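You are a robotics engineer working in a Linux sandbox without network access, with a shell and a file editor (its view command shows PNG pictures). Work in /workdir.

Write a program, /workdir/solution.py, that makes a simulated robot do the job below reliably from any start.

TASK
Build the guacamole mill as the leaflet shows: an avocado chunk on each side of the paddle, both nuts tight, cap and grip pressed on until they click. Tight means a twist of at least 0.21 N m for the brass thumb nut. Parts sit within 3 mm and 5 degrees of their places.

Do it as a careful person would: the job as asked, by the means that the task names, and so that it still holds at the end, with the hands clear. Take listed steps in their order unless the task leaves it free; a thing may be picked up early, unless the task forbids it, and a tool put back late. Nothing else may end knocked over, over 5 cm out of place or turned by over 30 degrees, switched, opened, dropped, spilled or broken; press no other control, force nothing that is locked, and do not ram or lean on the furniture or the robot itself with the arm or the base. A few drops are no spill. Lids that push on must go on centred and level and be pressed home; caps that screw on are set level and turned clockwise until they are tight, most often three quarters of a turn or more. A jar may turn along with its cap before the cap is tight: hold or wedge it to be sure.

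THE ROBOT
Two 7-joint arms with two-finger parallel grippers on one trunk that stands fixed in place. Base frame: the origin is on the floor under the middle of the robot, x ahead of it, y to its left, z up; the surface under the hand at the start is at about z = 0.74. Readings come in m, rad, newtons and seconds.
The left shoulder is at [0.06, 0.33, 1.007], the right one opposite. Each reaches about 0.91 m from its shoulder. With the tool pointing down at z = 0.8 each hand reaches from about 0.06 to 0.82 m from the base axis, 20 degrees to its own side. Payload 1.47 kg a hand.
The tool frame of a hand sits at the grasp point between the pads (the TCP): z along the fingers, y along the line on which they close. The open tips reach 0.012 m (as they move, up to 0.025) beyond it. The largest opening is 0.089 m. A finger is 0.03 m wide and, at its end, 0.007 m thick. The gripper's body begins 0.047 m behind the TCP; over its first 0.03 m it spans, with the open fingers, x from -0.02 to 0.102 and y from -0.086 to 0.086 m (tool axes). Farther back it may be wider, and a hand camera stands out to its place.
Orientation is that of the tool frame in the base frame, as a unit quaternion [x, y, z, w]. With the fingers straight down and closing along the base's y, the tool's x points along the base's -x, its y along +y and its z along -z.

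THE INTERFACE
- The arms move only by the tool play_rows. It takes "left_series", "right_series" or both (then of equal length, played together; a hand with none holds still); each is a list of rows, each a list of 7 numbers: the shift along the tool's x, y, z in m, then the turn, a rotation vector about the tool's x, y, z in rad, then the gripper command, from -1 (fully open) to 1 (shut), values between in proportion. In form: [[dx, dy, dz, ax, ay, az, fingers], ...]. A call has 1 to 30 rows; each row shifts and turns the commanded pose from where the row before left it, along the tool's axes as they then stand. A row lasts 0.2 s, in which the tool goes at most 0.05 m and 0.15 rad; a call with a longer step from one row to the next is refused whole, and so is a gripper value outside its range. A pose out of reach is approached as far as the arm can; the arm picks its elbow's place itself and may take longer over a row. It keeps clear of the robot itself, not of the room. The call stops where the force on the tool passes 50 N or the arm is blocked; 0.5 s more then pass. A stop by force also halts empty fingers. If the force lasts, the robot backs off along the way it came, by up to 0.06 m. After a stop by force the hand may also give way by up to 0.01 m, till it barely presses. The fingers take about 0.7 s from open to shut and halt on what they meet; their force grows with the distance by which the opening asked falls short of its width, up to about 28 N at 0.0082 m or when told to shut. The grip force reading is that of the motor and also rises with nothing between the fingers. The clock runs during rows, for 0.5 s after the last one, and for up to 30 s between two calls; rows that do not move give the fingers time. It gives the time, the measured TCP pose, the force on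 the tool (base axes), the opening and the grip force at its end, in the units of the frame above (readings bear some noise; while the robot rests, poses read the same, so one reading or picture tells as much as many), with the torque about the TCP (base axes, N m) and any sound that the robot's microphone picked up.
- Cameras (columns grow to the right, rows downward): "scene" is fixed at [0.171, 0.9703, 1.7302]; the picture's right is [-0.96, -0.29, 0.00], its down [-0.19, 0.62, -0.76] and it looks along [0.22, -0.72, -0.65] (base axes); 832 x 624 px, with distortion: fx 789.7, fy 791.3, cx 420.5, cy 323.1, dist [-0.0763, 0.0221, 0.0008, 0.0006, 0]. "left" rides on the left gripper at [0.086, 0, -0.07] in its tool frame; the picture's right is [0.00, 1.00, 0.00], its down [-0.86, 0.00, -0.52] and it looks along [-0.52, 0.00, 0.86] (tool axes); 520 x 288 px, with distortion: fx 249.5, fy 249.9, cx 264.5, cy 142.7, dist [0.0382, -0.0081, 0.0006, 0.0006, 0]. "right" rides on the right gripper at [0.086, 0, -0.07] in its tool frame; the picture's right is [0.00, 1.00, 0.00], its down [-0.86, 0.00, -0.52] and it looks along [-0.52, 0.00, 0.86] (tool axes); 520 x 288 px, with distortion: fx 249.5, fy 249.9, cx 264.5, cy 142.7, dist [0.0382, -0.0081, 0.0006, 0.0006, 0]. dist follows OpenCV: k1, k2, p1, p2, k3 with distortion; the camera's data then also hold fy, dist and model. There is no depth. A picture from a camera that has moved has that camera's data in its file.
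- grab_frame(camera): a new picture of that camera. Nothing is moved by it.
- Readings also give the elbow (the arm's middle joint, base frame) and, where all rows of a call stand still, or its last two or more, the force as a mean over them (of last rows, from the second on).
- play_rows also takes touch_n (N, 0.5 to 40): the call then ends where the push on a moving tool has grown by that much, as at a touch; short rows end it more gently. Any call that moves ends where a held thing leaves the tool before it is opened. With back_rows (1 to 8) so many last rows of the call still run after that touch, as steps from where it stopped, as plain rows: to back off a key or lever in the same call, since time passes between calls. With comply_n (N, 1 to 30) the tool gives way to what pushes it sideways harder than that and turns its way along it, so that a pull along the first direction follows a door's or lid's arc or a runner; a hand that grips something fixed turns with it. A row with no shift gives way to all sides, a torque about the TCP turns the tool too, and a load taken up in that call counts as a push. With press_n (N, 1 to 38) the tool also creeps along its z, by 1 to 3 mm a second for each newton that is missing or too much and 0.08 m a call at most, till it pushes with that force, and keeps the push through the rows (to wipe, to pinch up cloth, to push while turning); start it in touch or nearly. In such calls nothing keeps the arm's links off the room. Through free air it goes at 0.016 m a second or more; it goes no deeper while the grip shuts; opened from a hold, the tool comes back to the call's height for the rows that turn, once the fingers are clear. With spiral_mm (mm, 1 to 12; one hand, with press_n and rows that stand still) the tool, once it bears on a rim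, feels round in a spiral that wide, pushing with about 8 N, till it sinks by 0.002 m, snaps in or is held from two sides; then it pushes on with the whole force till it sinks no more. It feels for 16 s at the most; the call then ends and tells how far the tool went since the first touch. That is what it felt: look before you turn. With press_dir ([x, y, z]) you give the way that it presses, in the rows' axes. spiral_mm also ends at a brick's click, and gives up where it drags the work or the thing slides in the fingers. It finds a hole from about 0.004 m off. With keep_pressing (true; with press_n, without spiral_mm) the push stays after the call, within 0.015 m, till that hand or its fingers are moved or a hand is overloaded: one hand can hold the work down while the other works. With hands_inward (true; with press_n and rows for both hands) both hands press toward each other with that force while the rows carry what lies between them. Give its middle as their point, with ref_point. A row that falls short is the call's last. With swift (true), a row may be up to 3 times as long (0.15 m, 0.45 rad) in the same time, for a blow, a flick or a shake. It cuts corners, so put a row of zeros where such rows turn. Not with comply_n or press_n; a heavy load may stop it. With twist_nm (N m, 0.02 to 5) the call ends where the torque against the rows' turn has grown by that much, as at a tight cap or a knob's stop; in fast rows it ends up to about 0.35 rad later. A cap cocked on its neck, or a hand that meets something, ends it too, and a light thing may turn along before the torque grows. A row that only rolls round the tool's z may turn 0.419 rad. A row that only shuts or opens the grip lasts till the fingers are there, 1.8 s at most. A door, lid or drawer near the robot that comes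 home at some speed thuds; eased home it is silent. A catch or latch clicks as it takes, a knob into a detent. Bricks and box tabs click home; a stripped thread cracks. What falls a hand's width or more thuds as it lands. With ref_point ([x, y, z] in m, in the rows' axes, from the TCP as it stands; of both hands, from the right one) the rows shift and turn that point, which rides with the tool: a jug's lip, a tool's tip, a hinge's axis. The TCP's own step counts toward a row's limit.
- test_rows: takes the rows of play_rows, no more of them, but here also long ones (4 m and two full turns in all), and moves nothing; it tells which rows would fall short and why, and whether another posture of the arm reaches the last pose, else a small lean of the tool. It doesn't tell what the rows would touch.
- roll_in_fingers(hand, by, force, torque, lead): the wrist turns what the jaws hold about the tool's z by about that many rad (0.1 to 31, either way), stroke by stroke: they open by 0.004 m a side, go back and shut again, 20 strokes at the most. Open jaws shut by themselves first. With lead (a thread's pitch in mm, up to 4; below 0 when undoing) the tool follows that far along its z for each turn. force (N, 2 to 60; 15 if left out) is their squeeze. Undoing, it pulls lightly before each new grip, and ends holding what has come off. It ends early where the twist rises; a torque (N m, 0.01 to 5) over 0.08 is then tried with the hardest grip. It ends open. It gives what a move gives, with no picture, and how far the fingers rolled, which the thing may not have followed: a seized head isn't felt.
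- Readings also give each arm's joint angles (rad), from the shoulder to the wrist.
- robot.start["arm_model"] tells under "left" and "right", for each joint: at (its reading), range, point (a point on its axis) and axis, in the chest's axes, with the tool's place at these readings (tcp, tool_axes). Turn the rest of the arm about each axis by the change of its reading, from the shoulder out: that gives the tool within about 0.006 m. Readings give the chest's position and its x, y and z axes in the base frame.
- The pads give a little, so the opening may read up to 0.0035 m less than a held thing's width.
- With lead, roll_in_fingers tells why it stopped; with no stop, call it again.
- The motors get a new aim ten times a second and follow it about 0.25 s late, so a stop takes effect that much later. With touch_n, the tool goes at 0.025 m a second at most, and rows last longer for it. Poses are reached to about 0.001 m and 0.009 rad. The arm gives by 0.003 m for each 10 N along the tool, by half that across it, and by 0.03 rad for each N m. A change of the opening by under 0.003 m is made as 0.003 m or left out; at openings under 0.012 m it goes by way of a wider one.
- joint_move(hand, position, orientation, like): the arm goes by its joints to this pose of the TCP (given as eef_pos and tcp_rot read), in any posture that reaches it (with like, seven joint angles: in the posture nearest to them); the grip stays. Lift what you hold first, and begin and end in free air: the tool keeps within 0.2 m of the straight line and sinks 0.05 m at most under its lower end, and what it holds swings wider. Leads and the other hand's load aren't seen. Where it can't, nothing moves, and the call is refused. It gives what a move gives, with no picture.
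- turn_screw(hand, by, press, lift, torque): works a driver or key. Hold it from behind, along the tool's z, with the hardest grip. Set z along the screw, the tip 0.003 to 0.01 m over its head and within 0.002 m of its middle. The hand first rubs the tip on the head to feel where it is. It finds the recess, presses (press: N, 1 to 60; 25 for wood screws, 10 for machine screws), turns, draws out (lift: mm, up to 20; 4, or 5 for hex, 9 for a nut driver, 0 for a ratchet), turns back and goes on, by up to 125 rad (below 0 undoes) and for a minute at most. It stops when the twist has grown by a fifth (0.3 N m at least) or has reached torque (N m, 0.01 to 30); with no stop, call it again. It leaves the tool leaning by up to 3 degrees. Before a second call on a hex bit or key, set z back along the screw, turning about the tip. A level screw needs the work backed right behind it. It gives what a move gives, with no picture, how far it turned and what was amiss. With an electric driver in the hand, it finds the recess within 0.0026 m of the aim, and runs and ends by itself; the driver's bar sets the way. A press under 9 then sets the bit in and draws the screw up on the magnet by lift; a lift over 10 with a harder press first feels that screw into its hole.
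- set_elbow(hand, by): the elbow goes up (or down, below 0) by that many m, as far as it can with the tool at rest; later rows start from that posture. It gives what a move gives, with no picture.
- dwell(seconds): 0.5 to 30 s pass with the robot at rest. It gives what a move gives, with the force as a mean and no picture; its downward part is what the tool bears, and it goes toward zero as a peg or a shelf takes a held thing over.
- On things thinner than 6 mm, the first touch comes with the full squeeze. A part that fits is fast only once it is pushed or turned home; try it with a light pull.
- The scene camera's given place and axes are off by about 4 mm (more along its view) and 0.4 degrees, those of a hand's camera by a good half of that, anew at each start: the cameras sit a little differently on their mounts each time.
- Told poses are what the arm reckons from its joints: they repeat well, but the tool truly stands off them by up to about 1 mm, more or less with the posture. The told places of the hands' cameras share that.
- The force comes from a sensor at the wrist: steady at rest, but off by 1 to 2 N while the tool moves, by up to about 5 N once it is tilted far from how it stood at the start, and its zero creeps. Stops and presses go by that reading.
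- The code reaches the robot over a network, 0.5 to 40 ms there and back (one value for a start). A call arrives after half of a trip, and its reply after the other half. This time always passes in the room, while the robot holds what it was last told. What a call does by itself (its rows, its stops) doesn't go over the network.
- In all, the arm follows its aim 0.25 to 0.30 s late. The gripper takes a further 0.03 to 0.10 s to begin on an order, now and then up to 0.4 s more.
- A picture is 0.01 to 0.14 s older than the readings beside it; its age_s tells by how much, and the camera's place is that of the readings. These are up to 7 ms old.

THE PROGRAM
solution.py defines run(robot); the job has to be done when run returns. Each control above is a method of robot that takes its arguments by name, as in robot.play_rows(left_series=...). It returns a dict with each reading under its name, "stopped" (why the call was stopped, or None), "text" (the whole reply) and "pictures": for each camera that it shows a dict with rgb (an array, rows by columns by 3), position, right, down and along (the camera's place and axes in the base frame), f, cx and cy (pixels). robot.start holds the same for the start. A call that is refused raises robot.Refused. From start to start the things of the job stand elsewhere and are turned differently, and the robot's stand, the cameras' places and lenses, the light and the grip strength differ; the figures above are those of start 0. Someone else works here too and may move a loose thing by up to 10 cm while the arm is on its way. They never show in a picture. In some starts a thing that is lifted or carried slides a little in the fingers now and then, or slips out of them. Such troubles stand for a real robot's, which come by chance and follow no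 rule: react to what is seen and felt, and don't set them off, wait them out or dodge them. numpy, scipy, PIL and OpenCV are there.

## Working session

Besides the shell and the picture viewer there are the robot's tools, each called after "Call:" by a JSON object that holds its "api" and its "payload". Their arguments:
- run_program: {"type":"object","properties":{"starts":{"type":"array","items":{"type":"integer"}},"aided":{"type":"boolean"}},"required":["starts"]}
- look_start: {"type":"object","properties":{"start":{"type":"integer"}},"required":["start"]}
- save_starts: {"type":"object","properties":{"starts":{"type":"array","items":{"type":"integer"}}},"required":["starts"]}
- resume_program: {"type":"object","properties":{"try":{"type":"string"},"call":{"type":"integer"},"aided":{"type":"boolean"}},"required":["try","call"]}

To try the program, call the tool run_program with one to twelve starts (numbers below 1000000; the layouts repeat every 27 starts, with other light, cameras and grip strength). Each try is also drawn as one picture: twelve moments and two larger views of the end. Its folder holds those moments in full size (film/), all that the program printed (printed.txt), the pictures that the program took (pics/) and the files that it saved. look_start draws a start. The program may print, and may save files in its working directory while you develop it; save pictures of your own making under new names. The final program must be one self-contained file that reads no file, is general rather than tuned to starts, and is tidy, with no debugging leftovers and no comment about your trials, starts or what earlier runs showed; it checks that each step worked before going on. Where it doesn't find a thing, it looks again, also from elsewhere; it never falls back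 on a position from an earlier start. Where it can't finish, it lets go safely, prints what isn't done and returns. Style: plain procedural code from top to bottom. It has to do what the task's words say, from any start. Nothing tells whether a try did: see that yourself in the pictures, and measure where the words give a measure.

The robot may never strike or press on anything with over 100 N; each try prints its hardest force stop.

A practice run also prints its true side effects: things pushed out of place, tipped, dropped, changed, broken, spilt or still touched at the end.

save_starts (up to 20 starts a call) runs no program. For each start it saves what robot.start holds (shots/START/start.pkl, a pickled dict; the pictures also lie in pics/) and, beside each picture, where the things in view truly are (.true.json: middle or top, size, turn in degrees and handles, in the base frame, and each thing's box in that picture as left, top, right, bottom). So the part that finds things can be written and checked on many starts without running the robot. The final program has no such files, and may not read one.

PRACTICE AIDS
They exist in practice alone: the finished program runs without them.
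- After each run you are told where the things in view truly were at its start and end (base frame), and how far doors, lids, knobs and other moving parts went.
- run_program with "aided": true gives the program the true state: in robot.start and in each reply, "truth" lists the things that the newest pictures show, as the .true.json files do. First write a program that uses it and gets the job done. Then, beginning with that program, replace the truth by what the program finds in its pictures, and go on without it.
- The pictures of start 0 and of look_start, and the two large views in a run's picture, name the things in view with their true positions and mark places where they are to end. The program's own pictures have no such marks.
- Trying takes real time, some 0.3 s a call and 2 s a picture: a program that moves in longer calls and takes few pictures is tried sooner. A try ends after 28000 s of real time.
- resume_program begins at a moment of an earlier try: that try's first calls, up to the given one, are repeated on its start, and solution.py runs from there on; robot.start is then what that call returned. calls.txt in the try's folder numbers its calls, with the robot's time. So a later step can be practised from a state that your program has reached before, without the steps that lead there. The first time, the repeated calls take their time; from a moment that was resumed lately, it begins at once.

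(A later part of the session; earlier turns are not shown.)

```bash
cd /workdir; cat dev/66_seats.py dev/75_job.py dev/dbg.py
```

```text
# ---------------------------------------------------------------- the places in the mill

# For each kind, in the leaflet's order: the part that shows where it goes, its spots on that part and its
# height there, and the heights above its place at which it may catch on the way down (all in mm).
RODS_AT = [(0, -92), (0, 92)]
PLACES = {
    'long spacer': ('base', RODS_AT, 22, [177]),
    'bowl': ('base', [(0, 0)], 22, [5]),
    'deck': ('base', [(0, 0)], 97, [102]),
    'hopper': ('deck', [(0, 0)], -6, [18]),
    'sieve': ('hopper', [(0, 0)], 3.5, [15]),
    'paddle': ('sieve', [(0, 0)], 3.5, [16]),
    'chunk': ('paddle', [(28, 0), (-28, 0)], 0, []),
    'short spacer': ('deck', RODS_AT, 12, [90]),
    'bridge': ('paddle', [(0, 0)], 71, [57, 47, 35, 30]),
    'nut': ('bridge', RODS_AT, 14, [16]),
    'crank': ('paddle', [(0, 0)], 106, [22, 12]),
    'cap': ('crank', [(0, 0)], 12, [10]),
    'grip': ('crank', [(0, -62)], 12, [20]),
}
# The heights over their places below which nuts must be turned, and cap and grip be pressed (mm).
FREE_TRAVEL_ENDS = {'nut': 11, 'cap': 4, 'grip': 6}
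THREAD, TIGHT = 1.25 * MM, 0.3
# The crank hangs a little on the shaft's key, and turns on it by so much to either side (rad).
CRANK_SAG, CRANK_PLAY = 0.06, 0.05
SOFT_SQUEEZE = 2 * MM
HOVER, SQUEEZE_OPENING = 0.06, 0.058
# The room that the mill takes up as it grows.
MILL = np.vstack([slab(150, 230, 0, 109, spacing=12), lathe((64, 109), (64, 157)), slab(30, 220, 109, 199, spacing=12)])


def places(kind):
    """The poses of a kind of part in the finished mill."""
    guide, spots, z, _ = PLACES[kind]
    pose = placed(guide)[0]['pose']
    pointer = placed({'chunk': 'paddle', 'crank': 'paddle', 'nut': 'bridge'}.get(kind, 'deck')) or placed('base')
    level = turn(Z * wrap(heading_of(pointer[0]['pose']), np.pi))
    axes = pose[:3, :3] if guide == 'crank' else level
    if kind == 'chunk':
        pose = shifted(pose, (placed('deck')[0]['pose'] - pose)[:3, 3] * [0.5, 0.5, 0])
    return [frame(pose[:3, 3] + axes @ [x * MM, y * MM, z * MM], axes if kind == 'grip' else level @ turn(Z * np.pi * (x < 0)))
            for x, y in spots]


def free_seats(kind, but=None):
    """Where a part may be let go: at a place that no other has taken, or, where it can slide home, some way above it."""
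    seats = []
    for index, pose in enumerate(places(kind)):
        if not any(part['place'] == index and part is not but for part in placed(kind)):
            for short in (0, 0.02, 0.04, 0.06) if 'spacer' in kind else (0.002, 0.005, 0.009, 0.016, 0.025) if kind == 'chunk' else (0,):
                catches = [height * MM - short for height in PLACES[kind][3]]
                rise = max([0.016 if kind == 'nut' else 0.04 - short, *catches]) + 0.018
                seats.append({'place': index, 'pose': shifted(pose, Z * short), 'short': short, 'catches': catches,
                              'rise': rise, 'cost': short * (5 if catches else 300)})
    return seats


def serving_hands():
    """The hands that reach over the middle of the mill."""
    over = frame(apply(placed('base')[0]['pose'], Z * 0.26), pointing_down(0))
    return [hand for hand in HANDS if postures(hand, [over])[1][0]] or HANDS


def pick_cost(hand, kind, pose, points):
    """What it would cost to take a part with a pose in a grip that brings it to its place, or stands a nut up."""
    lying = lean_of(pose) > 45
    grips = across(9.5, 29, 3, (45, -45)) if kind == 'nut' and lying else GRIPS[kind][:6]
    turns = symmetries(kind, flips=True)[::2 if KINDS[kind]['turns'] > 2 and not lying else 1]
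    tools = [pose @ one @ grip['pose'] for grip in grips for one in turns]
    tools, width = [tool for tool in tools if tool[2, 2] < -0.45], GRIPS[kind][0]['width']
    return judge(hand, tools, [width + 0.012, width], points, HOVER).min() if tools else np.inf


def spare_seats(part):
    """Free spots on the bench where a part may be set down, upright or else on its side, and be taken again with ease."""
    kind, found = part['kind'], []
    others = np.vstack([obstacles(part), apply(placed('base')[0]['pose'], MILL)])
    taken = cKDTree(np.vstack([others[others[:, 2] > BOARD_TOP + 2 * MM], body_of(part)])[:, :2])
    spots = apply(STATE['bench'], np.stack(np.meshgrid(np.arange(-0.21, 0.24, 0.01), np.arange(-0.5, 0.51, 0.01), [0]), -1))
    spots = spots.reshape(-1, 3)
    hands = serving_hands()
    reach = np.min([np.linalg.norm(spots[:, :2] - SHOULDERS[hand], axis=1) for hand in hands], 0)
    spots = spots[(reach > 0.26) & (reach < 0.66) & (taken.query(spots[:, :2])[0] > 0.03)]
    for lean in (0, 90) if lean_of(part['pose']) > 70 else (0,):
        for heading in np.arange(4 if lean else max(1, 4 // KINDS[kind]['turns'])) * np.pi / 2:
            shape = resting(kind, np.zeros(3), heading, lean, 0)
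            plan = np.unique(np.round(apply(shape, KINDS[kind]['body'])[:, :2] / 0.008), axis=0) * 0.008
            points = spots[:, None] + np.c_[plan, np.zeros(len(plan))]
            room, beyond = taken.query(points[..., :2], distance_upper_bound=0.1)[0].min(1), off_board(points)
            costs = np.linalg.norm(spots - middle_of(part), axis=1) + 6 * np.exp(-room / 0.03)
            to_edges = apply(inverse(STATE['bench']), points)[..., :2].min(1) - [TABLE_EDGE + 0.025, WALL + 0.06]
            costs[(room < 0.016) | (beyond.max(1) > -0.006) & (beyond.min(1) < 0.015) | (to_edges.min(1) < 0)] = np.inf
            for _ in range(6):
                spot, cost = spots[costs.argmin()], costs.min()
                costs[np.linalg.norm(spots - spot, axis=1) < 0.06] = np.inf
                pose = shifted(shape, [*spot[:2], ground(spot)])
                hand = min(hands, key=lambda hand: np.linalg.norm(spot[:2] - SHOULDERS[hand]))
                cost += pick_cost(hand, kind, pose, others) + lean / (8 if kind == 'nut' else 30) if np.isfinite(cost) else 0
                found += [(cost, pose)] if np.isfinite(cost) else []
    return [{'pose': shifted(pose, Z * short), 'short': short, 'catches': [], 'rise': HOVER, 'cost': cost + 100 * short}
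            for cost, pose in sorted(found, key=lambda pair: pair[0])[:12]
            for short in ((0, 0.005, 0.009, 0.012) if kind in ('nut', 'bridge') else (0,))]


def plan_aside(part, *without):
    return plan_pick(part, GRIPS[part['kind']] + ROUGH_GRIPS.get(part['kind'], []), spare_seats(part), *without)


def first_to_move(part, plan_for):
    """The loose neighbour of a part without which there would be a plan for it, or None."""
    near = cKDTree(body_of(part))
    gaps = [(near.query(body_of(other))[0].min(), other) for other in loose() if other is not part]
    for gap, other in sorted(gaps, key=lambda pair: pair[0])[:3]:
        if gap < 0.07 and plan_for(other) and plan_aside(other):
            return other
    return None


def in_the_way(part):
    """Which part to set aside, if there is no way to bring a part straight to its place: a neighbour or the part itself."""
    seats = free_seats(part['kind'])
    return (first_to_move(part, lambda other: plan_pick(part, GRIPS[part['kind']], seats, other))
            or plan_aside(part) and part or first_to_move(part, lambda other: plan_aside(part, other)))


def under_deck():
    """The loose parts that could not be taken from under the deck's edge."""
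    deck = cKDTree(apply(places('deck')[0], DECK)[:, :2])
    return [part for part in loose() if part['kind'] != 'deck' and deck.query(body_of(part)[:, :2])[0].min() < 0.042]


# ---------------------------------------------------------------- the steps

def put_in(kind, choice):
    """Brings a loose part of a kind to its place, or first makes that possible."""
    part, views = find(kind, choice)
    plan = plan_pick(part, GRIPS[kind], free_seats(kind))
    if plan is None:
        return set_aside(in_the_way(part) or part)
    log('plan', plan['hand'], round(plan['cost'], 2), plan['opening'], 'tool lean %.0f' % (180 - lean_of(plan['stand'] @ plan['grip']['pose'])))
    guide = PLACES[kind][0]
    if placed(guide)[0].get('seen by') != plan['hand']:
        inspect(plan['hand'], [guide])
    take(part, plan, views)
    install(carry_to(free_seats(kind)))


def install(seat):
    STATE['heard'] = ''
    lower_into(seat)
    fasten(seat)
    let_go(seat)


def put_right(part):
    """Takes hold of a part in the mill again: a nut, the crank or the cap to work it there, another to set it down better."""
    kind = part['kind']
    seats = [seat for seat in free_seats(kind, part) if seat['place'] == part['place']]
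    plan = plan_pick(part, GRIPS[kind], seats)
    part['mended'] = part.get('mended', 0) + 1
    if plan is None:
        raise Setback(f'there is no way to take hold of the {kind} again')
    if kind in ('nut', 'crank', 'cap'):
        seize(part, plan)
        STATE['heard'], STATE['held']['seat'] = '', seats[0]
        fasten(seats[0])
        let_go(seats[0])
    else:
        take(part, plan)
        install(carry_to(seats))


def is_astray(part):
    """Whether a part that nothing guides into its place sits too far off it."""
    place = places(part['kind'])[part['place']]
    turned = abs(wrap(heading_of(part['pose']) - heading_of(place), np.pi)) * (KINDS[part['kind']]['turns'] < 3)
    off = np.linalg.norm(part['pose'][:2, 3] - place[:2, 3])
    log('off', part['kind'], round(off, 4), round(np.degrees(turned), 1))
    most_off, most_turned = {'bowl': (2.8, 9), 'paddle': (9, 3), 'chunk': (4, 8), 'crank': (9, 2.5)}.get(part['kind'], (99, 99))
    return off > most_off * MM or turned > np.radians(most_turned)


def lies_elsewhere(part):
    """Looks over the bench for a part that does not show in its place."""
    kind, count = part['kind'], len(loose(part['kind']))
    forget(part)
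    notice(survey(), afresh=kind)
    if sum(other['score'] > SURE for other in loose(kind)) > count:
        return True
    STATE['parts'] = [other for other in STATE['parts'] if other['placed'] or other['score'] > SURE] + [part]
    return False


def review(part):
    """Looks at a part that was let go in the mill, and does what it still needs."""
    kind = part['kind']
    inspect(part['hand'], [kind])
    if part['score'] < SEEN and not (part['felt'] or part.get('fast')):
        inspect(part['hand'], [kind], heading=np.pi / 2)
        if part['score'] < SEEN and lies_elsewhere(part):
            return
    if kind == 'grip' and not part.get('fast'):
        squeeze_grip(part)
    elif kind in ('nut', 'cap') and not part.get('fast') or is_astray(part) and part.get('mended', 0) < 2:
        put_right(part)
    else:
        part['home'] = True


def advance(kind, choice):
    """Does the next thing that the step for a kind of part needs."""
    waiting = [part for part in placed(kind) if not part['home']]
    if waiting:
        review(waiting[0])
    elif kind == 'deck' and under_deck():
        set_aside(under_deck()[0])
    else:
        put_in(kind, choice)


def forget(part):
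    STATE['parts'] = [other for other in STATE['parts'] if other is not part]


def recover():
    """After a setback: returns what a hand still holds, gives up what it has lost, and doubts the mill's place."""
    held = STATE['held']
    if STATE['grip']:
        STATE['grip']['cost'] += 1
    for part in STATE['parts']:
        part.pop('seen by', None)
    if held and is_held():
        put_back()
    elif held:
        seat = held['seat']
        off = held_pose()[:3, 3] - seat['pose'][:3, 3]
        if 'place' in seat and np.linalg.norm(off[:2]) < 5 * MM and off[2] < max([0.012, *seat['catches']]):
            let_go(seat)
        else:
            forget(held['part'])
    STATE.update(held=None, grip=None)


def undone():
    """The kinds of parts that are not yet all home, in the leaflet's order."""
    if 'pop' in STATE['heard']:
        STATE['heard'] = ''
        for part in placed('cap'):
            part.update(fast=False, home=False)
    return [kind for kind in PLACES if sum(part['home'] for part in placed(kind)) < KINDS[kind]['count']]


def attempt(action, *arguments):
    """Does something; returns whether it went without a setback."""
    try:
        action(*arguments)
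        return True
    except Setback as setback:
        print(f'Setback: {setback}.')
        log('SETBACK', setback)
        peek('right')
        peek('left')
        return False


def run(robot):
    get_ready(robot)
    tries, setbacks = collections.Counter(), collections.Counter()
    ready = attempt(take_stock)
    while ready and undone():
        kind = undone()[0]
        tries[kind] += 1
        if tries[kind] > 20 or setbacks[kind] > 6:
            break
        log(checkpoint(kind))
        if STATE['held'] or not attempt(advance, kind, setbacks[kind]):
            setbacks[kind] += 1
            attempt(recover)
    if STATE['held']:
        attempt(recover)
    for hand in HANDS if ready else ():
        attempt(travel, hand, PARKED[hand])
    print(f"Not done: {', '.join(undone())}." if undone() else 'The mill is built.')


import pickle as _pk, time as _tm, base64 as _b64, zlib as _zl, traceback as _tb
np.set_printoptions(precision=4, suppress=True, linewidth=200, legacy='1.25') if np.__version__ >= '2' else np.set_printoptions(precision=4, suppress=True, linewidth=200)
_command = command
_LOG = {'n': 0}
def log(*a):
    with open('log.txt', 'a') as f: print('%6.1f' % STATE['readings']['time'], *a, file=f)
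def checkpoint(name):
    if 'tag' not in _LOG:
        for p in STATE['parts']: log(p['kind'], '%.2f' % p['score'], middle_of(p), '%.0f' % lean_of(p['pose']))
    _LOG['tag'] = name
    d = {k: v for k, v in STATE.items() if k not in ('robot', 'readings')}
    d['readings'] = {k: v for k, v in STATE['readings'].items() if k not in ('pictures', 'truth', 'text')}
    d['start'] = {k: STATE['robot'].start[k] for k in ('arm_model', 'chest position')}
    _pk.dump(d, open('ck%03d.pkl' % _LOG['n'], 'wb')); return '===== %s checkpoint %d real %d' % (name, _LOG['n'], _tm.time() % 100000)
def peek(hand):
    look(hand)
_get_ready, _take_stock = get_ready, take_stock
def get_ready(robot):
    restore(robot, *RESUME) if RESUME else _get_ready(robot)
def take_stock():
    if not RESUME: _take_stock()
def restore(robot, blob, n):
    d = _pk.loads(_zl.decompress(_b64.b64decode(blob)))
    robot.start.update(d.pop('start')); STATE.update({'heard': '', **d}, robot=robot); _LOG['n'] = n
def command(name, **k):
    h = k.get('hand') or k.get('camera') or ('left' if 'left_series' in k else 'right')
    _LOG['n'] += 1
    try:
        r = _command(name, **k)
    except Setback as e:
        log('#%d' % _LOG['n'], name, 'REFUSED', e); raise
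    if name == 'grab_frame':
        _pk.dump({'pic': r['pictures'][h], 'hand': h, 'width': STATE['readings'].get(h + '_width'), 'mount': STATE['mount'].get(h), 'truth': r.get('truth'), 'tag': _LOG.get('tag'), 'parts': STATE.get('parts'), 'held': STATE.get('held'), 'bench': STATE.get('bench'), 'cradles': STATE.get('cradles')}, open('v%03d.pkl' % _LOG['n'], 'wb'))
        log('#%d' % _LOG['n'], 'look', h)
    elif name != 'dwell':
        o = {a: b for a, b in k.items() if not a.endswith('series') and a not in ('press_dir', 'hand', 'position', 'orientation', 'like')}
        extra = {a: b for a, b in r.items() if not a.startswith(('left_', 'right_', 'chest', 'left j', 'right j')) and a not in ('time', 'text', 'stopped', 'pictures', 'truth')}
        log('#%d' % _LOG['n'], name[:4], h[0], o or '', np.array(r[h + '_eef_pos']), 'F', r[h + '_ft_force'], 'T', r[h + '_ft_torque'], 'w', r[h + '_width'], r[h + '_gripper_force'], (r['stopped'] or '').replace('the force on the tool changed by as much as was asked', 'TOUCH').split('; the commanded')[0][:200], extra or '')
    return r
```

```bash
cd /workdir; cat dev/70_steps.py
```

```text
# ---------------------------------------------------------------- taking a part

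def seen_at(kind, spot, views):
    """The loose part of a kind that some new pictures show at a spot, or None."""
    notice(views, afresh=kind)
    log('close look', kind, [(round(p['score'], 2), middle_of(p), round(lean_of(p['pose']))) for p in loose(kind)])
    seen = [part for part in loose(kind) if part['score'] > SURE and np.linalg.norm(middle_of(part) - spot) < 0.025]
    return max(seen, key=lambda part: part['score'], default=None)


def find_hole(part, views):
    """Turns a lying cap or grip end for end if the last picture shows its hole at the other end than was thought."""
    kind, view, height = part['kind'], views[-1], KINDS[part['kind']]['height']
    top_shows = (view['eye'][:3, 3] - middle_of(part)) @ part['pose'][:3, 2] > 0
    radius, contrast = {'cap': (0.0045, 0.55), 'grip': (0.0075, 0.78)}[kind]
    face = np.vstack([circle(share * radius, height * top_shows) for share in (0.2, 0.45, 0.75, 1)])
    dark, bright = np.percentile(sample(view['image'].mean(2), project(view, apply(part['pose'], face))[None]), [10, 75])
    log('hole', kind, 'top shows', top_shows, round(dark / bright, 2), round(bright))
    if (dark < contrast * bright) == top_shows:
        part['pose'] = settle(kind, part['pose'] @ frame(Z * height, turn(X * np.pi)), views, 3, (5, 3, 2))[0]


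def close_look(part):
    """Looks from close by at where a loose part was; returns it as it lies now, or None, and the pictures.

    A picture from above does not tell which way round a nut or a lying cap or grip is, so these get a second one."""
    kind, spot = part['kind'], middle_of(part)
    size = np.ptp(KINDS[kind]['body'], axis=0).max()
    views = [view_of(spot, 0.18 + size / 2, AHEAD if size > 0.2 else None)]
    part = seen_at(kind, spot, views)
    if part and (kind == 'nut' or kind in ('cap', 'grip') and lean_of(part['pose']) > 45):
        turns = np.radians(np.arange(90, 450, 30) if kind == 'nut' else np.add.outer([0, -15, 15, -30, 30], [0, 180]).ravel())
        views.append(view_of(middle_of(part), 0.18, np.arctan2(*part['pose'][1::-1, 2]) + turns, vantages=SLANTING))
        part = seen_at(kind, spot, views)
        if part and kind != 'nut':
            find_hole(part, views)
    return part, views


def find(kind, choice=0):
    """Finds a loose part of a kind, if need be by looking over the whole bench again; returns it and some pictures."""
    for shift in (None, (0, 0), (0.06, 0.07), (-0.04, -0.08)):
        if shift:
            notice(survey(shift), afresh=kind)
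        for _ in range(3):
            known = sorted([part for part in loose(kind) if part['score'] > SURE], key=lambda part: lean_of(part['pose']))
            part, views = close_look(known[choice % len(known)]) if known else (None, [])
            if part:
                return part, views
    raise Setback(f'no {kind} is to be seen')


def hover_over(part, plan, views):
    """Brings the open hand over a part and looks whether it is still there; returns its pose for the grip."""
    hand, grip, kind = plan['hand'], plan['grip'], part['kind']
    travel(hand, shifted(plan['stand'] @ grip['pose'], Z * HOVER))
    set_opening(hand, plan['opening'])
    if part['placed']:
        return plan['stand']
    view = look(hand)
    guesses = [part['pose']]
    if CRADLED[0] in KINDS[kind]['rests']:
        guesses = [shifted(part['pose'], Z * (level - part['pose'][2, 3])) for _, level in KINDS[kind]['rests']]
    pose = max((settle(kind, guess, [view, *views], 2, (6, 3, 2)) for guess in guesses), key=lambda fitted: fitted[1])[0]
    share = fit(kind, pose, [view], (1, 1, 1), (0.3, 0.3, 1), reaches=(4, 3))[1]
    log('hover', kind, round(share, 2), pose[:3, 3] - part['pose'][:3, 3], round(lean_of(pose)))
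    if share < 0.3:
        raise Setback(f'the {kind} is no longer where it was')
    spin = swing(plan['stand'][:3, 2], pose[:3, 2] * np.sign(pose[:3, 2] @ plan['stand'][:3, 2]))
    stand = pose @ inverse(part['pose']) @ plan['stand']
    part['pose'] = pose
    return frame(stand[:3, 3], spin @ plan['stand'][:3, :3]) if KINDS[kind]['turns'] > 2 else stand


def held_pose():
    return tool_pose(STATE['held']['hand']) @ STATE['held']['pose']


def tool_for(pose):
    """The tool's pose at which the held part has a pose."""
    return pose @ inverse(STATE['held']['pose'])


def check_hold(resting_still=False):
    """Finds in a picture how the held part sits in the fingers, where it may have slid or swung."""
    held = STATE['held']
    view, kind = look(held['hand']), held['part']['kind']
    tool = view['tool']
    pads = apply(tool, Z * (tip_reach(held['width']) - 0.007))
    axes = np.c_[unit(np.cross(tool[:3, 1], Z)), tool[:3, 1], unit(np.cross(np.cross(tool[:3, 1], Z), tool[:3, 1]))]
    roll = 4 if kind in ('bowl', 'hopper') else 0.4
    doubts = [((1.2, 0.3, 0.3), (roll, 0.5, 0.4), (5, 3, 2))] if resting_still else [
        ((0.3, 0.2, 0.6), (roll, 1, 0.4), (5, 3, 2)), ((1, 0.3, 4), (roll, 5, 0.6), (16, 10, 6, 3, 2))]
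    fits = [fit(kind, tool @ held['pose'], [view], shift, tip, axes, pads, reaches) for shift, tip, reaches in doubts]
    for pose, share in fits:
        change = inverse(tool @ held['pose']) @ pose
        log('in hand', round(share, 2), (tool @ held['pose'])[:3, :3] @ change[:3, 3] @ axes, np.degrees(turn_of(pose @ inverse(tool @ held['pose'])) @ axes))
    pose, share = fits[-1] if fits[-1][1] > fits[0][1] + 0.08 else fits[0]
    if kind == 'crank':
        pose = fit('keyhole', pose, [view], (1, 1, 0.01), (0.01, 0.01, 0.01), reaches=(4, 3, 2))[0]
    held['pose'] = inverse(tool) @ pose
    return share


def seize(part, plan, views=()):
    """Goes down on a part and closes the fingers on it."""
    hand, grip, kind = plan['hand'], plan['grip'], part['kind']
    stand = hover_over(part, plan, views)
    goal, STATE['grip'] = stand @ grip['pose'], grip
    go(hand, shifted(goal, Z * min(0.045, STATE['aim'][hand][2, 3] - goal[2, 3])), stride=0.01)
    stopped = move(hand, shifted(goal, Z * 0.02), stride=0.004, touch_n=4) or move(hand, goal, stride=0.003, touch_n=4)
    if stopped and tool_pose(hand)[2, 3] > goal[2, 3] + 2 * MM:
        raise Setback(f'the fingers met something on their way to the {kind}')
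    set_opening(hand, grip['width'] - SOFT_SQUEEZE if kind == 'chunk' else 0)
    width = float(reading(hand, 'width'))
    if abs(width - grip['width']) > 4.5 * MM or width < 0.7 * MM:
        set_opening(hand, plan['opening'])
        raise Setback(f'the fingers did not close on the {kind} as they should')
    miss = inverse(tool_pose(hand)) @ goal
    origin = {'pose': stand, 'short': 0, 'catches': [], 'rise': HOVER, **({'place': part['place']} if part['placed'] else {})}
    STATE['held'] = {'hand': hand, 'part': part, 'width': grip['width'], 'from': origin, 'seat': origin,
                     'pose': frame(miss[:3, 3] * [1, 0, 1], turn(turn_of(miss) * Y)) @ inverse(grip['pose'])}
    if CRADLED[0] in KINDS[kind]['rests'] and BOARD_TOP + 6 * MM < stand[2, 3] < BOARD_TOP + 12 * MM:
        STATE['cradles'][kind] = body_of(part)[KINDS[kind]['body'][:, 2] < 7 * MM]
    part['placed'] = False


def take(part, plan, views=()):
    """Seizes a part and lifts it."""
    seize(part, plan, views)
    check_hold(resting_still=True)
    lift(plan['hand'], 0.012, stride=0.004)
    lift(plan['hand'], HOVER - 0.012)


def is_held():
    """Whether the fingers still bear on what they took."""
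    hand, width = STATE['held']['hand'], STATE['held']['width']
    return reading(hand, 'width') > max(width - 6 * MM, 0.5 * MM) and reading(hand, 'gripper_force') > 0.4


def check_still_held():
    if not is_held():
        raise Setback(f"the {STATE['held']['part']['kind']} has left the fingers")


# ---------------------------------------------------------------- setting a part down

def carry_to(seats):
    """Carries the held part to over the handiest of some seats; returns the seat with the part's pose in it."""
    held = STATE['held']
    hand, kind = held['hand'], held['part']['kind']
    for _ in range(3):
        grip = {'pose': inverse(held['pose']), 'width': held['width']}
        _, seat, tool = best_seat(hand, kind, grip, seats, obstacles(held['part']))
        if seat is None:
            raise Setback(f'there is no room to set the {kind} down as it is held')
        goal = tool @ held['pose']
        travel(hand, shifted(tool, Z * seat['rise']))
        held['seat'] = {**seat, 'pose': goal}
        check_still_held()
        if check_hold() < 0.25:
            raise Setback(f'the {kind} does not sit in the fingers as it should')
        if np.linalg.norm(turn_of(grip['pose'] @ held['pose'])) < 0.06:
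            return held['seat']
    raise Setback(f'the {kind} keeps shifting in the fingers')


def height_over(seat):
    return held_pose()[2, 3] - seat['pose'][2, 3]


def sink(seat, end, touch):
    """Lowers the held part straight to a height over its seat, slowly where it may catch, and stops at a touch."""
    hand, height, rows = STATE['held']['hand'], height_over(seat), []
    down, goal = -STATE['aim'][hand][2, :3], shifted(STATE['aim'][hand], Z * (end - height))
    while height > end + 1e-4:
        near = any(-4 * MM < height - catch < 6 * MM for catch in [*seat['catches'], 0])
        step = min(1.3 * MM if near else 4 * MM, height - end)
        rows.append([*(down * step).tolist(), 0, 0, 0, STATE['fingers'][hand]])
        height -= step
    note_aim(hand, goal, play(hand, rows, touch_n=touch))


def bear_at(hand, goal):
    """Takes the tool to a pose close by; returns the mean force and torque on it there."""
    go(hand, goal, stride=0.0015)
    replies = [command('dwell', seconds=0.5) for _ in range(4)]
    return np.mean([[reply[f'{hand}_ft_force'], reply[f'{hand}_ft_torque']] for reply in replies], 0)


def feel_way(step):
    """Presses the held part lightly on what stops it, finds the spot from the torque and takes a step toward the way in."""
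    hand, kind = STATE['held']['hand'], STATE['held']['part']['kind']
    start, pose = STATE['aim'][hand], held_pose()
    force, torque = bear_at(hand, shifted(start, -Z * 0.005)) - bear_at(hand, shifted(start, Z * 0.0015))
    if force[2] > 3:
        lever = np.cross(force, torque) / (force @ force)
        spot = start[:3, 3] + lever + force * (pose[2, 3] - start[2, 3] - lever[2]) / force[2]
        holes = apply(pose, [[0, y, 0] for y in {'deck': (-ROD_Y, ROD_Y), 'bridge': (-ROD_Y, 0, ROD_Y)}.get(kind, (0,))])
        away = min(spot - holes, key=np.linalg.norm) * (-1 if kind in ('bowl', 'hopper', 'sieve', 'paddle') else 1)
        log('feel', force, torque, away)
        go(hand, shifted(STATE['aim'][hand], unit(away * [1, 1, 0]) * step))


def wiggle_down(depth):
    """Lowers the held part in small circles, past a ledge or a tight spot; the crank also turns to and fro for its key."""
    hand, twist = STATE['held']['hand'], 0.1 * (STATE['held']['part']['kind'] == 'crank')
    changes = [[1.1 * MM * np.cos(row * np.pi / 4), 1.1 * MM * np.sin(row * np.pi / 4), -depth * row / 20,
                0, 0, twist * np.sin(row * np.pi / 5)] for row in range(20)] + [[0, 0, -depth, 0, 0, 0]]
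    move(hand, *[nudged(STATE['aim'][hand], held_pose()[:3, 3], np.eye(3), change) for change in changes], touch_n=12)


def slide_down(seat, end, enough):
    """Lowers the held part toward a height over its seat till it is low enough; feels its way where it catches."""
    kind, before = STATE['held']['part']['kind'], np.inf
    for count in range(10):
        sink(seat, end, touch=2.5 if kind == 'chunk' else 4)
        height = height_over(seat)
        log('height', round(height, 4), held_pose()[:2, 3] - seat['pose'][:2, 3])
        check_still_held()
        if height < enough:
            return
        if height > before - MM:
            if not seat['catches']:
                break
            if count % 4 != 3 and any(abs(height - catch) < 3.5 * MM for catch in seat['catches']):
                feel_way(0.9 * MM)
            else:
                wiggle_down(min(height - end, 0.006))
        before = min(before, height)
    raise Setback(f'the {kind} does not go into its place')


def line_up(seat, height):
    """Lowers the held part to a height over its seat in short steps, and takes up what the arm strays from its aim."""
    hand = STATE['held']['hand']
    for rest in (0.004, 0.002, 0):
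        go(hand, shifted(seat['pose'], Z * (height + rest)) @ inverse(held_pose()) @ STATE['aim'][hand], stride=0.002)
        log('line', held_pose()[:3, 3] - seat['pose'][:3, 3], np.degrees(turn_of(held_pose() @ inverse(seat['pose']))))


def lower_into(seat):
    """Lowers the held part into its seat. The bridge goes onto the paddle's shaft first, and with it to the rods."""
    hand, kind = STATE['held']['hand'], STATE['held']['part']['kind']
    top = max([0.002, *seat['catches']])
    go(hand, *[tool_for(shifted(seat['pose'], Z * (top + height))) for height in (0.016, 0.01)], stride=0.004)
    if 'place' not in seat:
        return slide_down(seat, 0 if seat['short'] else -2.5 * MM, 2.5 * MM)
    line_up(seat, top + 3 * MM)
    if kind == 'bridge':
        slide_down(seat, 0.043, 0.045)
        line_up(seat, 0.037)
        slide_down(seat, 0.0315, 0.033)
        go(hand, shifted(STATE['aim'][hand], (placed('deck')[0]['pose'] - seat['pose'])[:3, 3] * [1, 1, 0]), stride=0.001)
    slide_down(seat, 0 if seat['short'] else 2 * MM if kind == 'grip' else -2.5 * MM, FREE_TRAVEL_ENDS.get(kind, 2) * MM)
    if kind == 'nut' and height_over(seat) < 3 * MM:
        raise Setback('the nut slides down the rod without taking its thread')


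def let_go(seat):
    """Opens the fingers a little and draws the hand straight up."""
    held = STATE['held']
    hand, part, pose = held['hand'], held['part'], held_pose()
    felt = is_held() and not seat['short'] and part['kind'] not in FREE_TRAVEL_ENDS
    set_opening(hand, release_opening(held['width']))
    sag = turn(X * CRANK_SAG * (part['kind'] == 'crank' and 'place' in seat))
    part['pose'] = frame([*pose[:2, 3], seat['pose'][2, 3] - seat['short']], seat['pose'][:3, :3] @ sag)
    part.update(placed='place' in seat, place=seat.get('place'), score=1.0, hand=hand, felt=felt, home=False)
    STATE.update(held=None, grip=None)
    lift(hand, 0.02, stride=0.005)
    lift(hand, max(seat['rise'] - 0.02, 0.001), stride=0.02)


def set_aside(part):
    """Moves a loose part to a free spot where it is easy to take."""
    found, views = close_look(part)
    plan = found and plan_aside(found)
    if not plan:
        raise Setback(f"there is no way to move the {part['kind']} aside")
    log('aside', part['kind'], plan['hand'], round(plan['cost'], 2), plan['opening'])
    take(found, plan, views)
    seat = carry_to(plan['seats'])
    lower_into(seat)
    let_go(seat)


def draw_out():
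    """Raises the held part out of the seat for which it was meant, with a wiggle where it binds."""
    hand, seat = STATE['held']['hand'], STATE['held']['seat']
    for _ in range(5):
        rest = seat['rise'] - height_over(seat)
        if rest < 2 * MM or not move(hand, shifted(STATE['aim'][hand], Z * rest), stride=0.004, touch_n=6):
            return
        wiggle_down(-0.006)


def put_back():
    """Returns the held part to where it was taken."""
    held = STATE['held']
    hand, seat = held['hand'], held['from']
    draw_out()
    check_hold()
    STATE['cradles'].pop(held['part']['kind'], None)
    travel(hand, tool_for(shifted(seat['pose'], Z * HOVER)))
    go(hand, tool_for(shifted(seat['pose'], Z * 0.025)), stride=0.008)
    sink(seat, -MM, touch=4)
    let_go(seat)


# ---------------------------------------------------------------- making parts fast

def clicked():
    return 'snap' in STATE['heard'] or 'click' in STATE['heard']


def roll(hand, turns, pitch):
    """Turns the nut between the fingers; returns whether the twist has risen to that of a tight nut."""
    reply = command('roll_in_fingers', hand=hand, by=float(turns * 2 * np.pi), force=20, torque=TIGHT, lead=pitch / MM)
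    STATE['aim'][hand], stopped = tool_pose(hand), reply['stopped'] or ''
    if 'nothing' in stopped:
        raise Setback('the nut is not between the fingers')
    return 'twist' in stopped


def screw_down(seat):
    """Turns the held nut down its thread till it is tight; one that binds early is backed off and started anew."""
    hand, backed_off = STATE['held']['hand'], False
    for _ in range(8):
        turns = height_over(seat) / THREAD
        tight = roll(hand, np.clip(turns + 0.3, 1.5, 4.9), THREAD if turns > 0.5 else 0.01 * THREAD)
        log('screwed', round(height_over(seat), 4))
        peek(hand)
        if tight and (height_over(seat) < 2.5 * MM or backed_off):
            return
        if tight:
            backed_off = True
            roll(hand, -1, -THREAD)
    raise Setback('the nut does not get tight')


def press_home():
    """Presses the held cap down till it clicks."""
    hand = STATE['held']['hand']
    for force in (13, 20, 30):
        if not clicked():
            stand_still(hand, 3, press_n=force, press_dir=(-tool_pose(hand)[2, :3]).tolist())
    if not clicked():
        raise Setback('the cap does not click')


def straighten(seat):
    """Turns the held crank to and fro through its play, which brings it and the paddle in line with the bridge."""
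    hand, pose = STATE['held']['hand'], held_pose()
    heading = wrap(heading_of(placed('bridge')[0]['pose']), np.pi)
    off = heading - heading_of(pose)
    go(hand, *[nudged(STATE['aim'][hand], pose[:3, 3], np.eye(3), [0, 0, 0, 0, 0, off + side * np.copysign(CRANK_PLAY, off)])
               for side in (1, -1, 0)], stride=0.001)
    seat['pose'][:3, :3] = placed('paddle')[0]['pose'][:3, :3] = turn(Z * heading)


def fasten(seat):
    """Screws down the held nut, straightens the held crank or presses on the held cap."""
    part = STATE['held']['part']
    if part['kind'] == 'nut':
        screw_down(seat)
    elif part['kind'] == 'crank':
        straighten(seat)
    elif part['kind'] == 'cap':
        press_home()
    part['fast'] = part['kind'] == 'nut' or clicked()


def plan_squeeze():
    """The hand and the level tool pose with one finger under the crank's end and the other over the grip."""
    place, points = places('grip')[0], obstacles(*placed('crank'), *placed('grip'))
    ways = [turn(Z * np.radians(heading)) @ place[:3, 0] for heading in (0, -10, 10, -20, 20, -30, 30, -40, 40)]
    goals = [frame(apply(place, [0, aside, 0.014]) - way * (tip_reach(SQUEEZE_OPENING) - 0.007), np.c_[np.cross(up, way), up, way])
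             for way in ways for aside in (0.005, 0.008) for up in (Z, -Z)]
    gaps = np.array([min(gap_to(points, goal @ frame(-Z * back), hand_boxes(SQUEEZE_OPENING)) for back in (0, 0.01, 0.02))
                     for goal in goals])
    plans = []
    for rank, hand in enumerate(HANDS):
        costs = judge(hand, [goal @ frame(-Z * 0.05) for goal in goals], [SQUEEZE_OPENING], obstacles(), 0.04)
        costs[(gaps < MM) | ~postures(hand, goals)[1]] = np.inf
        costs += np.arange(len(goals)) / 30 + rank
        plans.append((costs.min(), hand, goals[costs.argmin()]))
    cost, hand, goal = min(plans, key=lambda plan: plan[0])
    if not np.isfinite(cost):
        raise Setback('no hand gets round the end of the crank')
    return hand, goal


def squeeze_grip(part):
    """Presses the grip onto its pin between two fingers, since the crank would give way to a push from above."""
    hand, goal = plan_squeeze()
    travel(hand, goal @ frame(-Z * 0.05))
    set_opening(hand, SQUEEZE_OPENING)
    go(hand, goal @ frame(-Z * 0.027), stride=0.008)
    go(hand, shifted(STATE['aim'][hand], Z * (goal[2, 3] - tool_pose(hand)[2, 3])))
    STATE['heard'] = ''
    if not move(hand, STATE['aim'][hand] @ frame(Z * 0.027), stride=0.003, touch_n=2.5):
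        peek(hand)
        set_opening(hand, 0)
        stand_still(hand, 3)
        peek(hand)
        set_opening(hand, SQUEEZE_OPENING)
    go(hand, STATE['aim'][hand] @ frame(-Z * 0.05), stride=0.005)
    part['fast'], placed('crank')[0]['home'] = clicked(), False
    if not part['fast']:
        raise Setback('the grip does not click')


# ---------------------------------------------------------------- looking at the mill

def measure(part, view):
    """Finds where a placed part sits; returns the share of its outline that shows.

    The plates go with the rods, so all that is built moves with them; cap and grip move with the crank."""
    order = ['base', *PLACES]
    above = [other for other in STATE['parts'] if other['placed'] and other['kind'] in order[order.index(part['kind']) + 1:]
             and other['kind'] not in ('paddle', 'sieve')]
    view = {**view, 'hidden': [outline(view, corners(body_of(other)))[3] for other in above]}
    spin = 4 if KINDS[part['kind']]['turns'] < 3 else 0.01
    if part['kind'] == 'paddle' and placed('bridge'):
        pose, share = fit('shaft', part['pose'], [{**view, 'hidden': ()}], (2, 2, 0.01), (0.01, 0.01, 0.01), reaches=(5, 3, 2))
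    else:
        pose, share = fit(part['kind'], part['pose'], [view], (3, 3, 0.2), (0.02, 0.02, spin), reaches=(8, 5, 3, 2))
    log('measure', part['kind'], round(share, 2), pose[:3, 3], pose[:3, 3] - part['pose'][:3, 3], round(np.degrees(heading_of(pose)), 1))
    if share > SEEN:
        change = pose @ inverse(part['pose'])
        along = order if part['kind'] in ('base', 'deck', 'bridge') else order[-2:] if part['kind'] == 'crank' else ()
        for other in STATE['parts']:
            if other is part or other['placed'] and other['kind'] in along:
                other['pose'] = change @ other['pose']
        part['seen by'] = view['hand']
    return share


def inspect(hand, kinds, heading=0):
    """Looks at the mill from above; measures its top plate, the paddle or the crank, and the placed parts of some kinds."""
    plate = (placed('bridge') or placed('deck') or placed('base'))[0]
    view = view_of(apply(plate['pose'], Z * 0.02), 0.22, heading + AHEAD, hand)
    kinds = {*kinds, 'crank' if placed('crank') else 'paddle'} - {plate['kind']}
    for part in [plate, *[part for kind in PLACES if kind in kinds for part in placed(kind)]]:
        part['score'] = measure(part, view)
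```

```bash
cd /workdir; cat dev/tool.py dev/moved.py; for r in 025_start93 025_start99 025_start113 025_start84; do echo == $r; python3 dev/moved.py runs/$r; done
```

```text
import sys,pickle,glob,json,os
for f in sorted(glob.glob('/workdir/dev/[1-7][0-9]_*.py')): exec(compile(open(f).read(),f,'exec'))
np.set_printoptions(precision=4,suppress=True,linewidth=170)
log=peek=lambda *a: None
def start_mount(s,h):
    st=pickle.load(open(f'/workdir/shots/{s}/start.pkl','rb'))
    return calibrate([make_view(st['pictures'][h],0.089,CAMERA_MOUNT)])
def oldview(run,name,s,h,w=0.089):
    return make_view(pickle.load(open(f'/workdir/runs/{run}/{name}.pkl','rb')),w,start_mount(s,h))
def rectify(v,o,a,b,ra,rb,res,grid=0.005):
    A,B=np.meshgrid(np.arange(ra[0],ra[1],res),np.arange(rb[1],rb[0],-res))
    uv=project(v,np.array(o)+A[...,None]*np.array(a)+B[...,None]*np.array(b)).astype(np.float32)
    im=cv2.remap(v['image'],uv[...,0],uv[...,1],cv2.INTER_CUBIC)
    im=(255*(im.clip(0,255)/255)**0.8).astype(np.uint8)[:,:,::-1].copy(); ov=im.copy()
    for k in range(-60,61):
        col=(0,0,255) if k==0 else (255,0,0) if k%2==0 else (255,255,0)
        c=int(round((k*grid-ra[0])/res)); cv2.line(ov,(c,0),(c,im.shape[0]),col,1)
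        c=int(round((rb[1]-k*grid)/res)); cv2.line(ov,(0,c),(im.shape[1],c),col,1)
    return cv2.addWeighted(im,0.65,ov,0.35,0)
def side(v,o,ra,rb,res,grid=0.005):
    d=unit((np.array(o)-v['eye'][:3,3])*[1,1,0]); return rectify(v,o,np.cross(d,Z),Z,ra,rb,res,grid)
def tile(ims,out='/workdir/m.png',W=1900):
    rows=[[]];x=0
    for i in ims:
        if x+i.shape[1]>W and rows[-1]: rows.append([]);x=0
        rows[-1].append(i);x+=i.shape[1]+4
    H=sum(max(i.shape[0] for i in r)+4 for r in rows);Wd=max(sum(i.shape[1]+4 for i in r) for r in rows);O=np.zeros((H,Wd,3),np.uint8);y=0
    for r in rows:
        x=0
        for i in r: O[y:y+i.shape[0],x:x+i.shape[1]]=i;x+=i.shape[1]+4
        y+=max(i.shape[0] for i in r)+4
    cv2.imwrite(out,O)
class Fake:
    class Refused(Exception): pass
    def __init__(s,n): s.start=pickle.load(open(f'/workdir/shots/{n}/start.pkl','rb'))
def load(path):
    d=pickle.load(open(path,'rb')); v=make_view(d['pic'],d['width'] if d['width'] is not None else 0.089,d['mount']); v['rec']=d; v['name']=path; v['hand']=d['hand']; return v
def views(run): return [load(f) for f in sorted(glob.glob(f'/workdir/runs/{run}/v*.pkl'))]
def show(v,scale=1,text=None):
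    im=cv2.resize((255*(v['image'].clip(0,255)/255)**0.8).astype(np.uint8)[:,:,::-1],None,fx=scale,fy=scale,interpolation=cv2.INTER_CUBIC).copy()
    cv2.putText(im,text or (os.path.basename(v['name'])[:4]+' '+str(v['rec']['tag'])),(3,14),0,0.5,(0,255,255),1); return im
def tri(*pairs):
    A=np.zeros((3,3));B=np.zeros(3)
    for v,px in pairs:
        d=unit(rays(v,px));M=np.eye(3)-np.outer(d,d);A+=M;B+=M@v['eye'][:3,3]
    return np.linalg.solve(A,B)
NAMES={'mill base':'base','little blue bowl':'bowl','hopper deck':'deck','steel hopper':'hopper','sieve disc':'sieve','mashing paddle':'paddle','peeled avocado chunk':'chunk','bearing bridge':'bridge','black crank':'crank','brass thumb nut':'nut','brass shaft cap':'cap','green crank grip':'grip','long spacer':'long spacer','short spacer':'short spacer','mill leaflet':'leaflet'}
def true_pose(t):
    k=NAMES[t['name']]; b=KINDS[k]['body']; c=(b.min(0)+b.max(0))/2
    R=turn(Z*np.radians(t['yaw']+90))
    return k,frame(np.array(t['centre'])-R@c,R)
def draw(im,v,kind,pose,scale,col=(0,255,0)):
    for c,sp,px,n in contours(v,kind,pose):
        for p in px: cv2.circle(im,tuple(np.round(((p+.5)*scale-.5)*16).astype(int).tolist()),10,col,-1,cv2.LINE_AA,4)
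def crop(im,v,kind,pose,scale,pad=14):
    p=project(v,apply(pose,KINDS[kind]['body'])); lo=np.maximum((p.min(0)-pad)*scale,0).astype(int); hi=np.maximum((p.max(0)+pad)*scale,1).astype(int); return im[lo[1]:hi[1],lo[0]:hi[0]].copy()
def surveys():
    out={}
    for s in (0,1,2,5,7,11,12,14):
        out[s]=[]
        for n,h in (('s0','left'),('s1','right'),('s2','right')):
            v=oldview(f'008_start{s}',n,s,h); v['truth']=pickle.load(open(f'/workdir/runs/008_start{s}/{n}.pkl','rb'))['truth']; v['name']=f'{s}{n}'; v['rec']={'tag':''}; out[s].append(v)
    return out
sys.path.insert(0,'/workdir')
def alltruth(s,V=()):
    T={}
    for f in glob.glob(f'/workdir/shots/{s%27}/pics/*.true.json'):
        for t in json.load(open(f))['things']: T[t['name'],tuple(np.round(t['centre'],2))]=t
    for v in V:
        for t in v.get('truth') or []: T[t['name'],tuple(np.round(t['centre'],2))]=t
    return [t for t in T.values() if t['name'] in NAMES]
def compare(parts,T):
    o=''; used=set()
    for p in parts:
        b=KINDS[p['kind']]['body']; c=apply(p['pose'],(b.min(0)+b.max(0))/2)
        C=[t for t in T if NAMES[t['name']]==p['kind']]
        if not C: o+=' ?%s(%.2f,%s,L%d)'%(p['kind'],p['score'],np.round(c,3),lean_of(p['pose'])); continue
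        t=min(C,key=lambda t:np.linalg.norm(c-t['centre'])); e=(c-t['centre'])*1000; used.add(id(t))
        dl=min(lean_of(p['pose']),180-lean_of(p['pose']))-min(t['tilt'],180-t['tilt'])
        if np.abs(e).max()>3.5 or abs(dl)>6 or p['score']<0.5: o+=' %s(%.2f e%s L%d/%d)'%(p['kind'],p['score'],np.round(e).astype(int),lean_of(p['pose']),t['tilt'])
    for k in KINDS:
        n=sum(p['kind']==k for p in parts)
        if n<KINDS[k]['count'] and k!='leaflet': o+=' MISSING '+k
    return o
def setup(run,s):
    STATE.pop('bench',None); get_ready(Fake(s%27)); V=views(run)
    for v in V: v['truth']=v['rec']['truth']
    p=[p for p in sort_out(sightings('base',V[:2])+sightings('deck',V[:2]),[]) if p['kind']=='base'][0]
    p.update(pose=p['pose'] @ frame(axes=turn(Z * np.pi * (p['pose'][0, 0] < 0))), placed=True)
    STATE['parts'],STATE['bench']=[p],p['pose']
    for v in V: v.pop('clear',None)
    return V
def overlay(V,parts,scale=1.2):
    ims=[]
    for v in V:
        im=show(v,scale)
        for p in parts: draw(im,v,p['kind'],p['pose'],scale)
        ims.append(im)
    return ims
def why(hand,poses,openings,points,rise):
    poses=np.array(poses); angles,good=postures(hand,poses); above,ga=postures(hand,[shifted(p,Z*rise) for p in poses],angles); ag=arm_gaps(hand,angles,points)
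    for i,p in enumerate(poses):
        B=hand_boxes(openings[0]); gs=[min(gap_to(points,shifted(p,Z*h),b[None]) for h in np.linspace(0,rise,3)) for b in B]
        print('   hd %4.0f tilt %2.0f'%(np.degrees(np.arctan2(p[1,0],p[0,0])),180-lean_of(p)),good[i],ga[i],angles[i].round(2),'dq %.2f arm %.3f head %.4f gap %.4f box %d'%(np.abs(above[i]-angles[i]).max(),ag[i],min(headroom(p[None],hand_boxes(o))[0] for o in openings),min(gs),np.argmin(gs)))
def build_to(last):
    for kind in PLACES:
        if kind==last: return
        for n in range(KINDS[kind]['count']):
            L=loose(kind)
            if L: STATE['parts']=[p for p in STATE['parts'] if p is not L[0]]
            STATE['parts'].append({'kind':kind,'pose':places(kind)[n],'placed':True,'score':1,'place':n})
def at(run,n,start=None):
    v=load(f'/workdir/runs/{run}/v{n:03d}.pkl'); r=v['rec']
    if 'robot' not in STATE: get_ready(Fake(int(run.split('start')[1])%27))
    STATE['parts'],STATE['held']=r['parts'],r['held']; STATE['cradles']=r.get('cradles') or {}
    STATE['bench']=r['bench'] if r.get('bench') is not None else r['parts'][0]['pose']
    return v
def pic(run,n,scale=1.2,model=True):
    v=at(run,n); im=show(v,scale)
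    if model:
        for p in STATE['parts']:
            if STATE['held'] and p is STATE['held']['part']: draw(im,v,p['kind'],v['tool']@STATE['held']['pose'],scale,(0,0,255))
            else: draw(im,v,p['kind'],p['pose'],scale)
    return im
import sys,glob,pickle,numpy as np
for run in sys.argv[1:]:
    last={}; touched=set(); out=[]
    for f in sorted(glob.glob(f'{run}/v*.pkl'),key=lambda f:int(f.split('/v')[-1][:-4])):
        d=pickle.load(open(f,'rb')); H=d.get('held'); n=f.split('/v')[-1][:-4]
        for t in d.get('truth') or []:
            if 'centre' not in t: continue
            c=np.array(t['centre']); L=last.setdefault(t['name'],[])
            if L and c[2]<0.8 and min(np.linalg.norm(c-o) for o in L)>0.006 and not (H and H['part']['kind'].split()[-1] in t['name']):
                out.append(f"{n}:{d['tag']}|{t['name']} {c.round(3)} t{t['tilt']} nearest {min(np.linalg.norm(c-o) for o in L):.3f}")
            L.append(c)
    print(run,*out,sep='\n   ')
== 025_start93
runs/025_start93
   004:None|peeled avocado chunk [ 0.402 -0.298  0.766] t0 nearest 0.070
   004:None|brass thumb nut [ 0.398 -0.515  0.759] t0 nearest 0.219
   008:None|long spacer [ 0.66  -0.427  0.789] t0 nearest 0.227
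   008:None|short spacer [ 0.711 -0.508  0.749] t90 nearest 0.358
   133:deck|bearing bridge [ 0.548 -0.357  0.759] t0 nearest 0.060
   156:deck|brass shaft cap [0.711 0.363 0.749] t0 nearest 0.060
== 025_start99
runs/025_start99
   004:None|long spacer [ 0.804 -0.449  0.749] t90 nearest 0.032
   004:None|short spacer [ 0.74  -0.529  0.782] t0 nearest 0.153
   004:None|peeled avocado chunk [ 0.493 -0.301  0.766] t0 nearest 0.070
   004:None|brass thumb nut [ 0.482 -0.51   0.759] t0 nearest 0.091
== 025_start113
runs/025_start113
   004:None|long spacer [ 0.338 -0.321  0.789] t0 nearest 0.246
   004:None|short spacer [ 0.247 -0.24   0.782] t0 nearest 0.285
   004:None|peeled avocado chunk [ 0.302 -0.25   0.766] t0 nearest 0.070
   004:None|brass thumb nut [ 0.269 -0.491  0.75 ] t30 nearest 0.179
   187:deck|bearing bridge [ 0.7   -0.447  0.747] t0 nearest 0.061
   257:sieve|sieve disc [0.338 0.231 0.761] t0 nearest 0.079
== 025_start84
runs/025_start84
   005:None|long spacer [ 0.397 -0.519  0.749] t90 nearest 0.403
   005:None|peeled avocado chunk [ 0.402 -0.25   0.766] t0 nearest 0.070
   005:None|brass thumb nut [ 0.382 -0.333  0.759] t0 nearest 0.123
   009:None|short spacer [ 0.466 -0.468  0.782] t0 nearest 0.159
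   159:long spacer|hopper deck [0.579 0.278 0.767] t0 nearest 0.038
```

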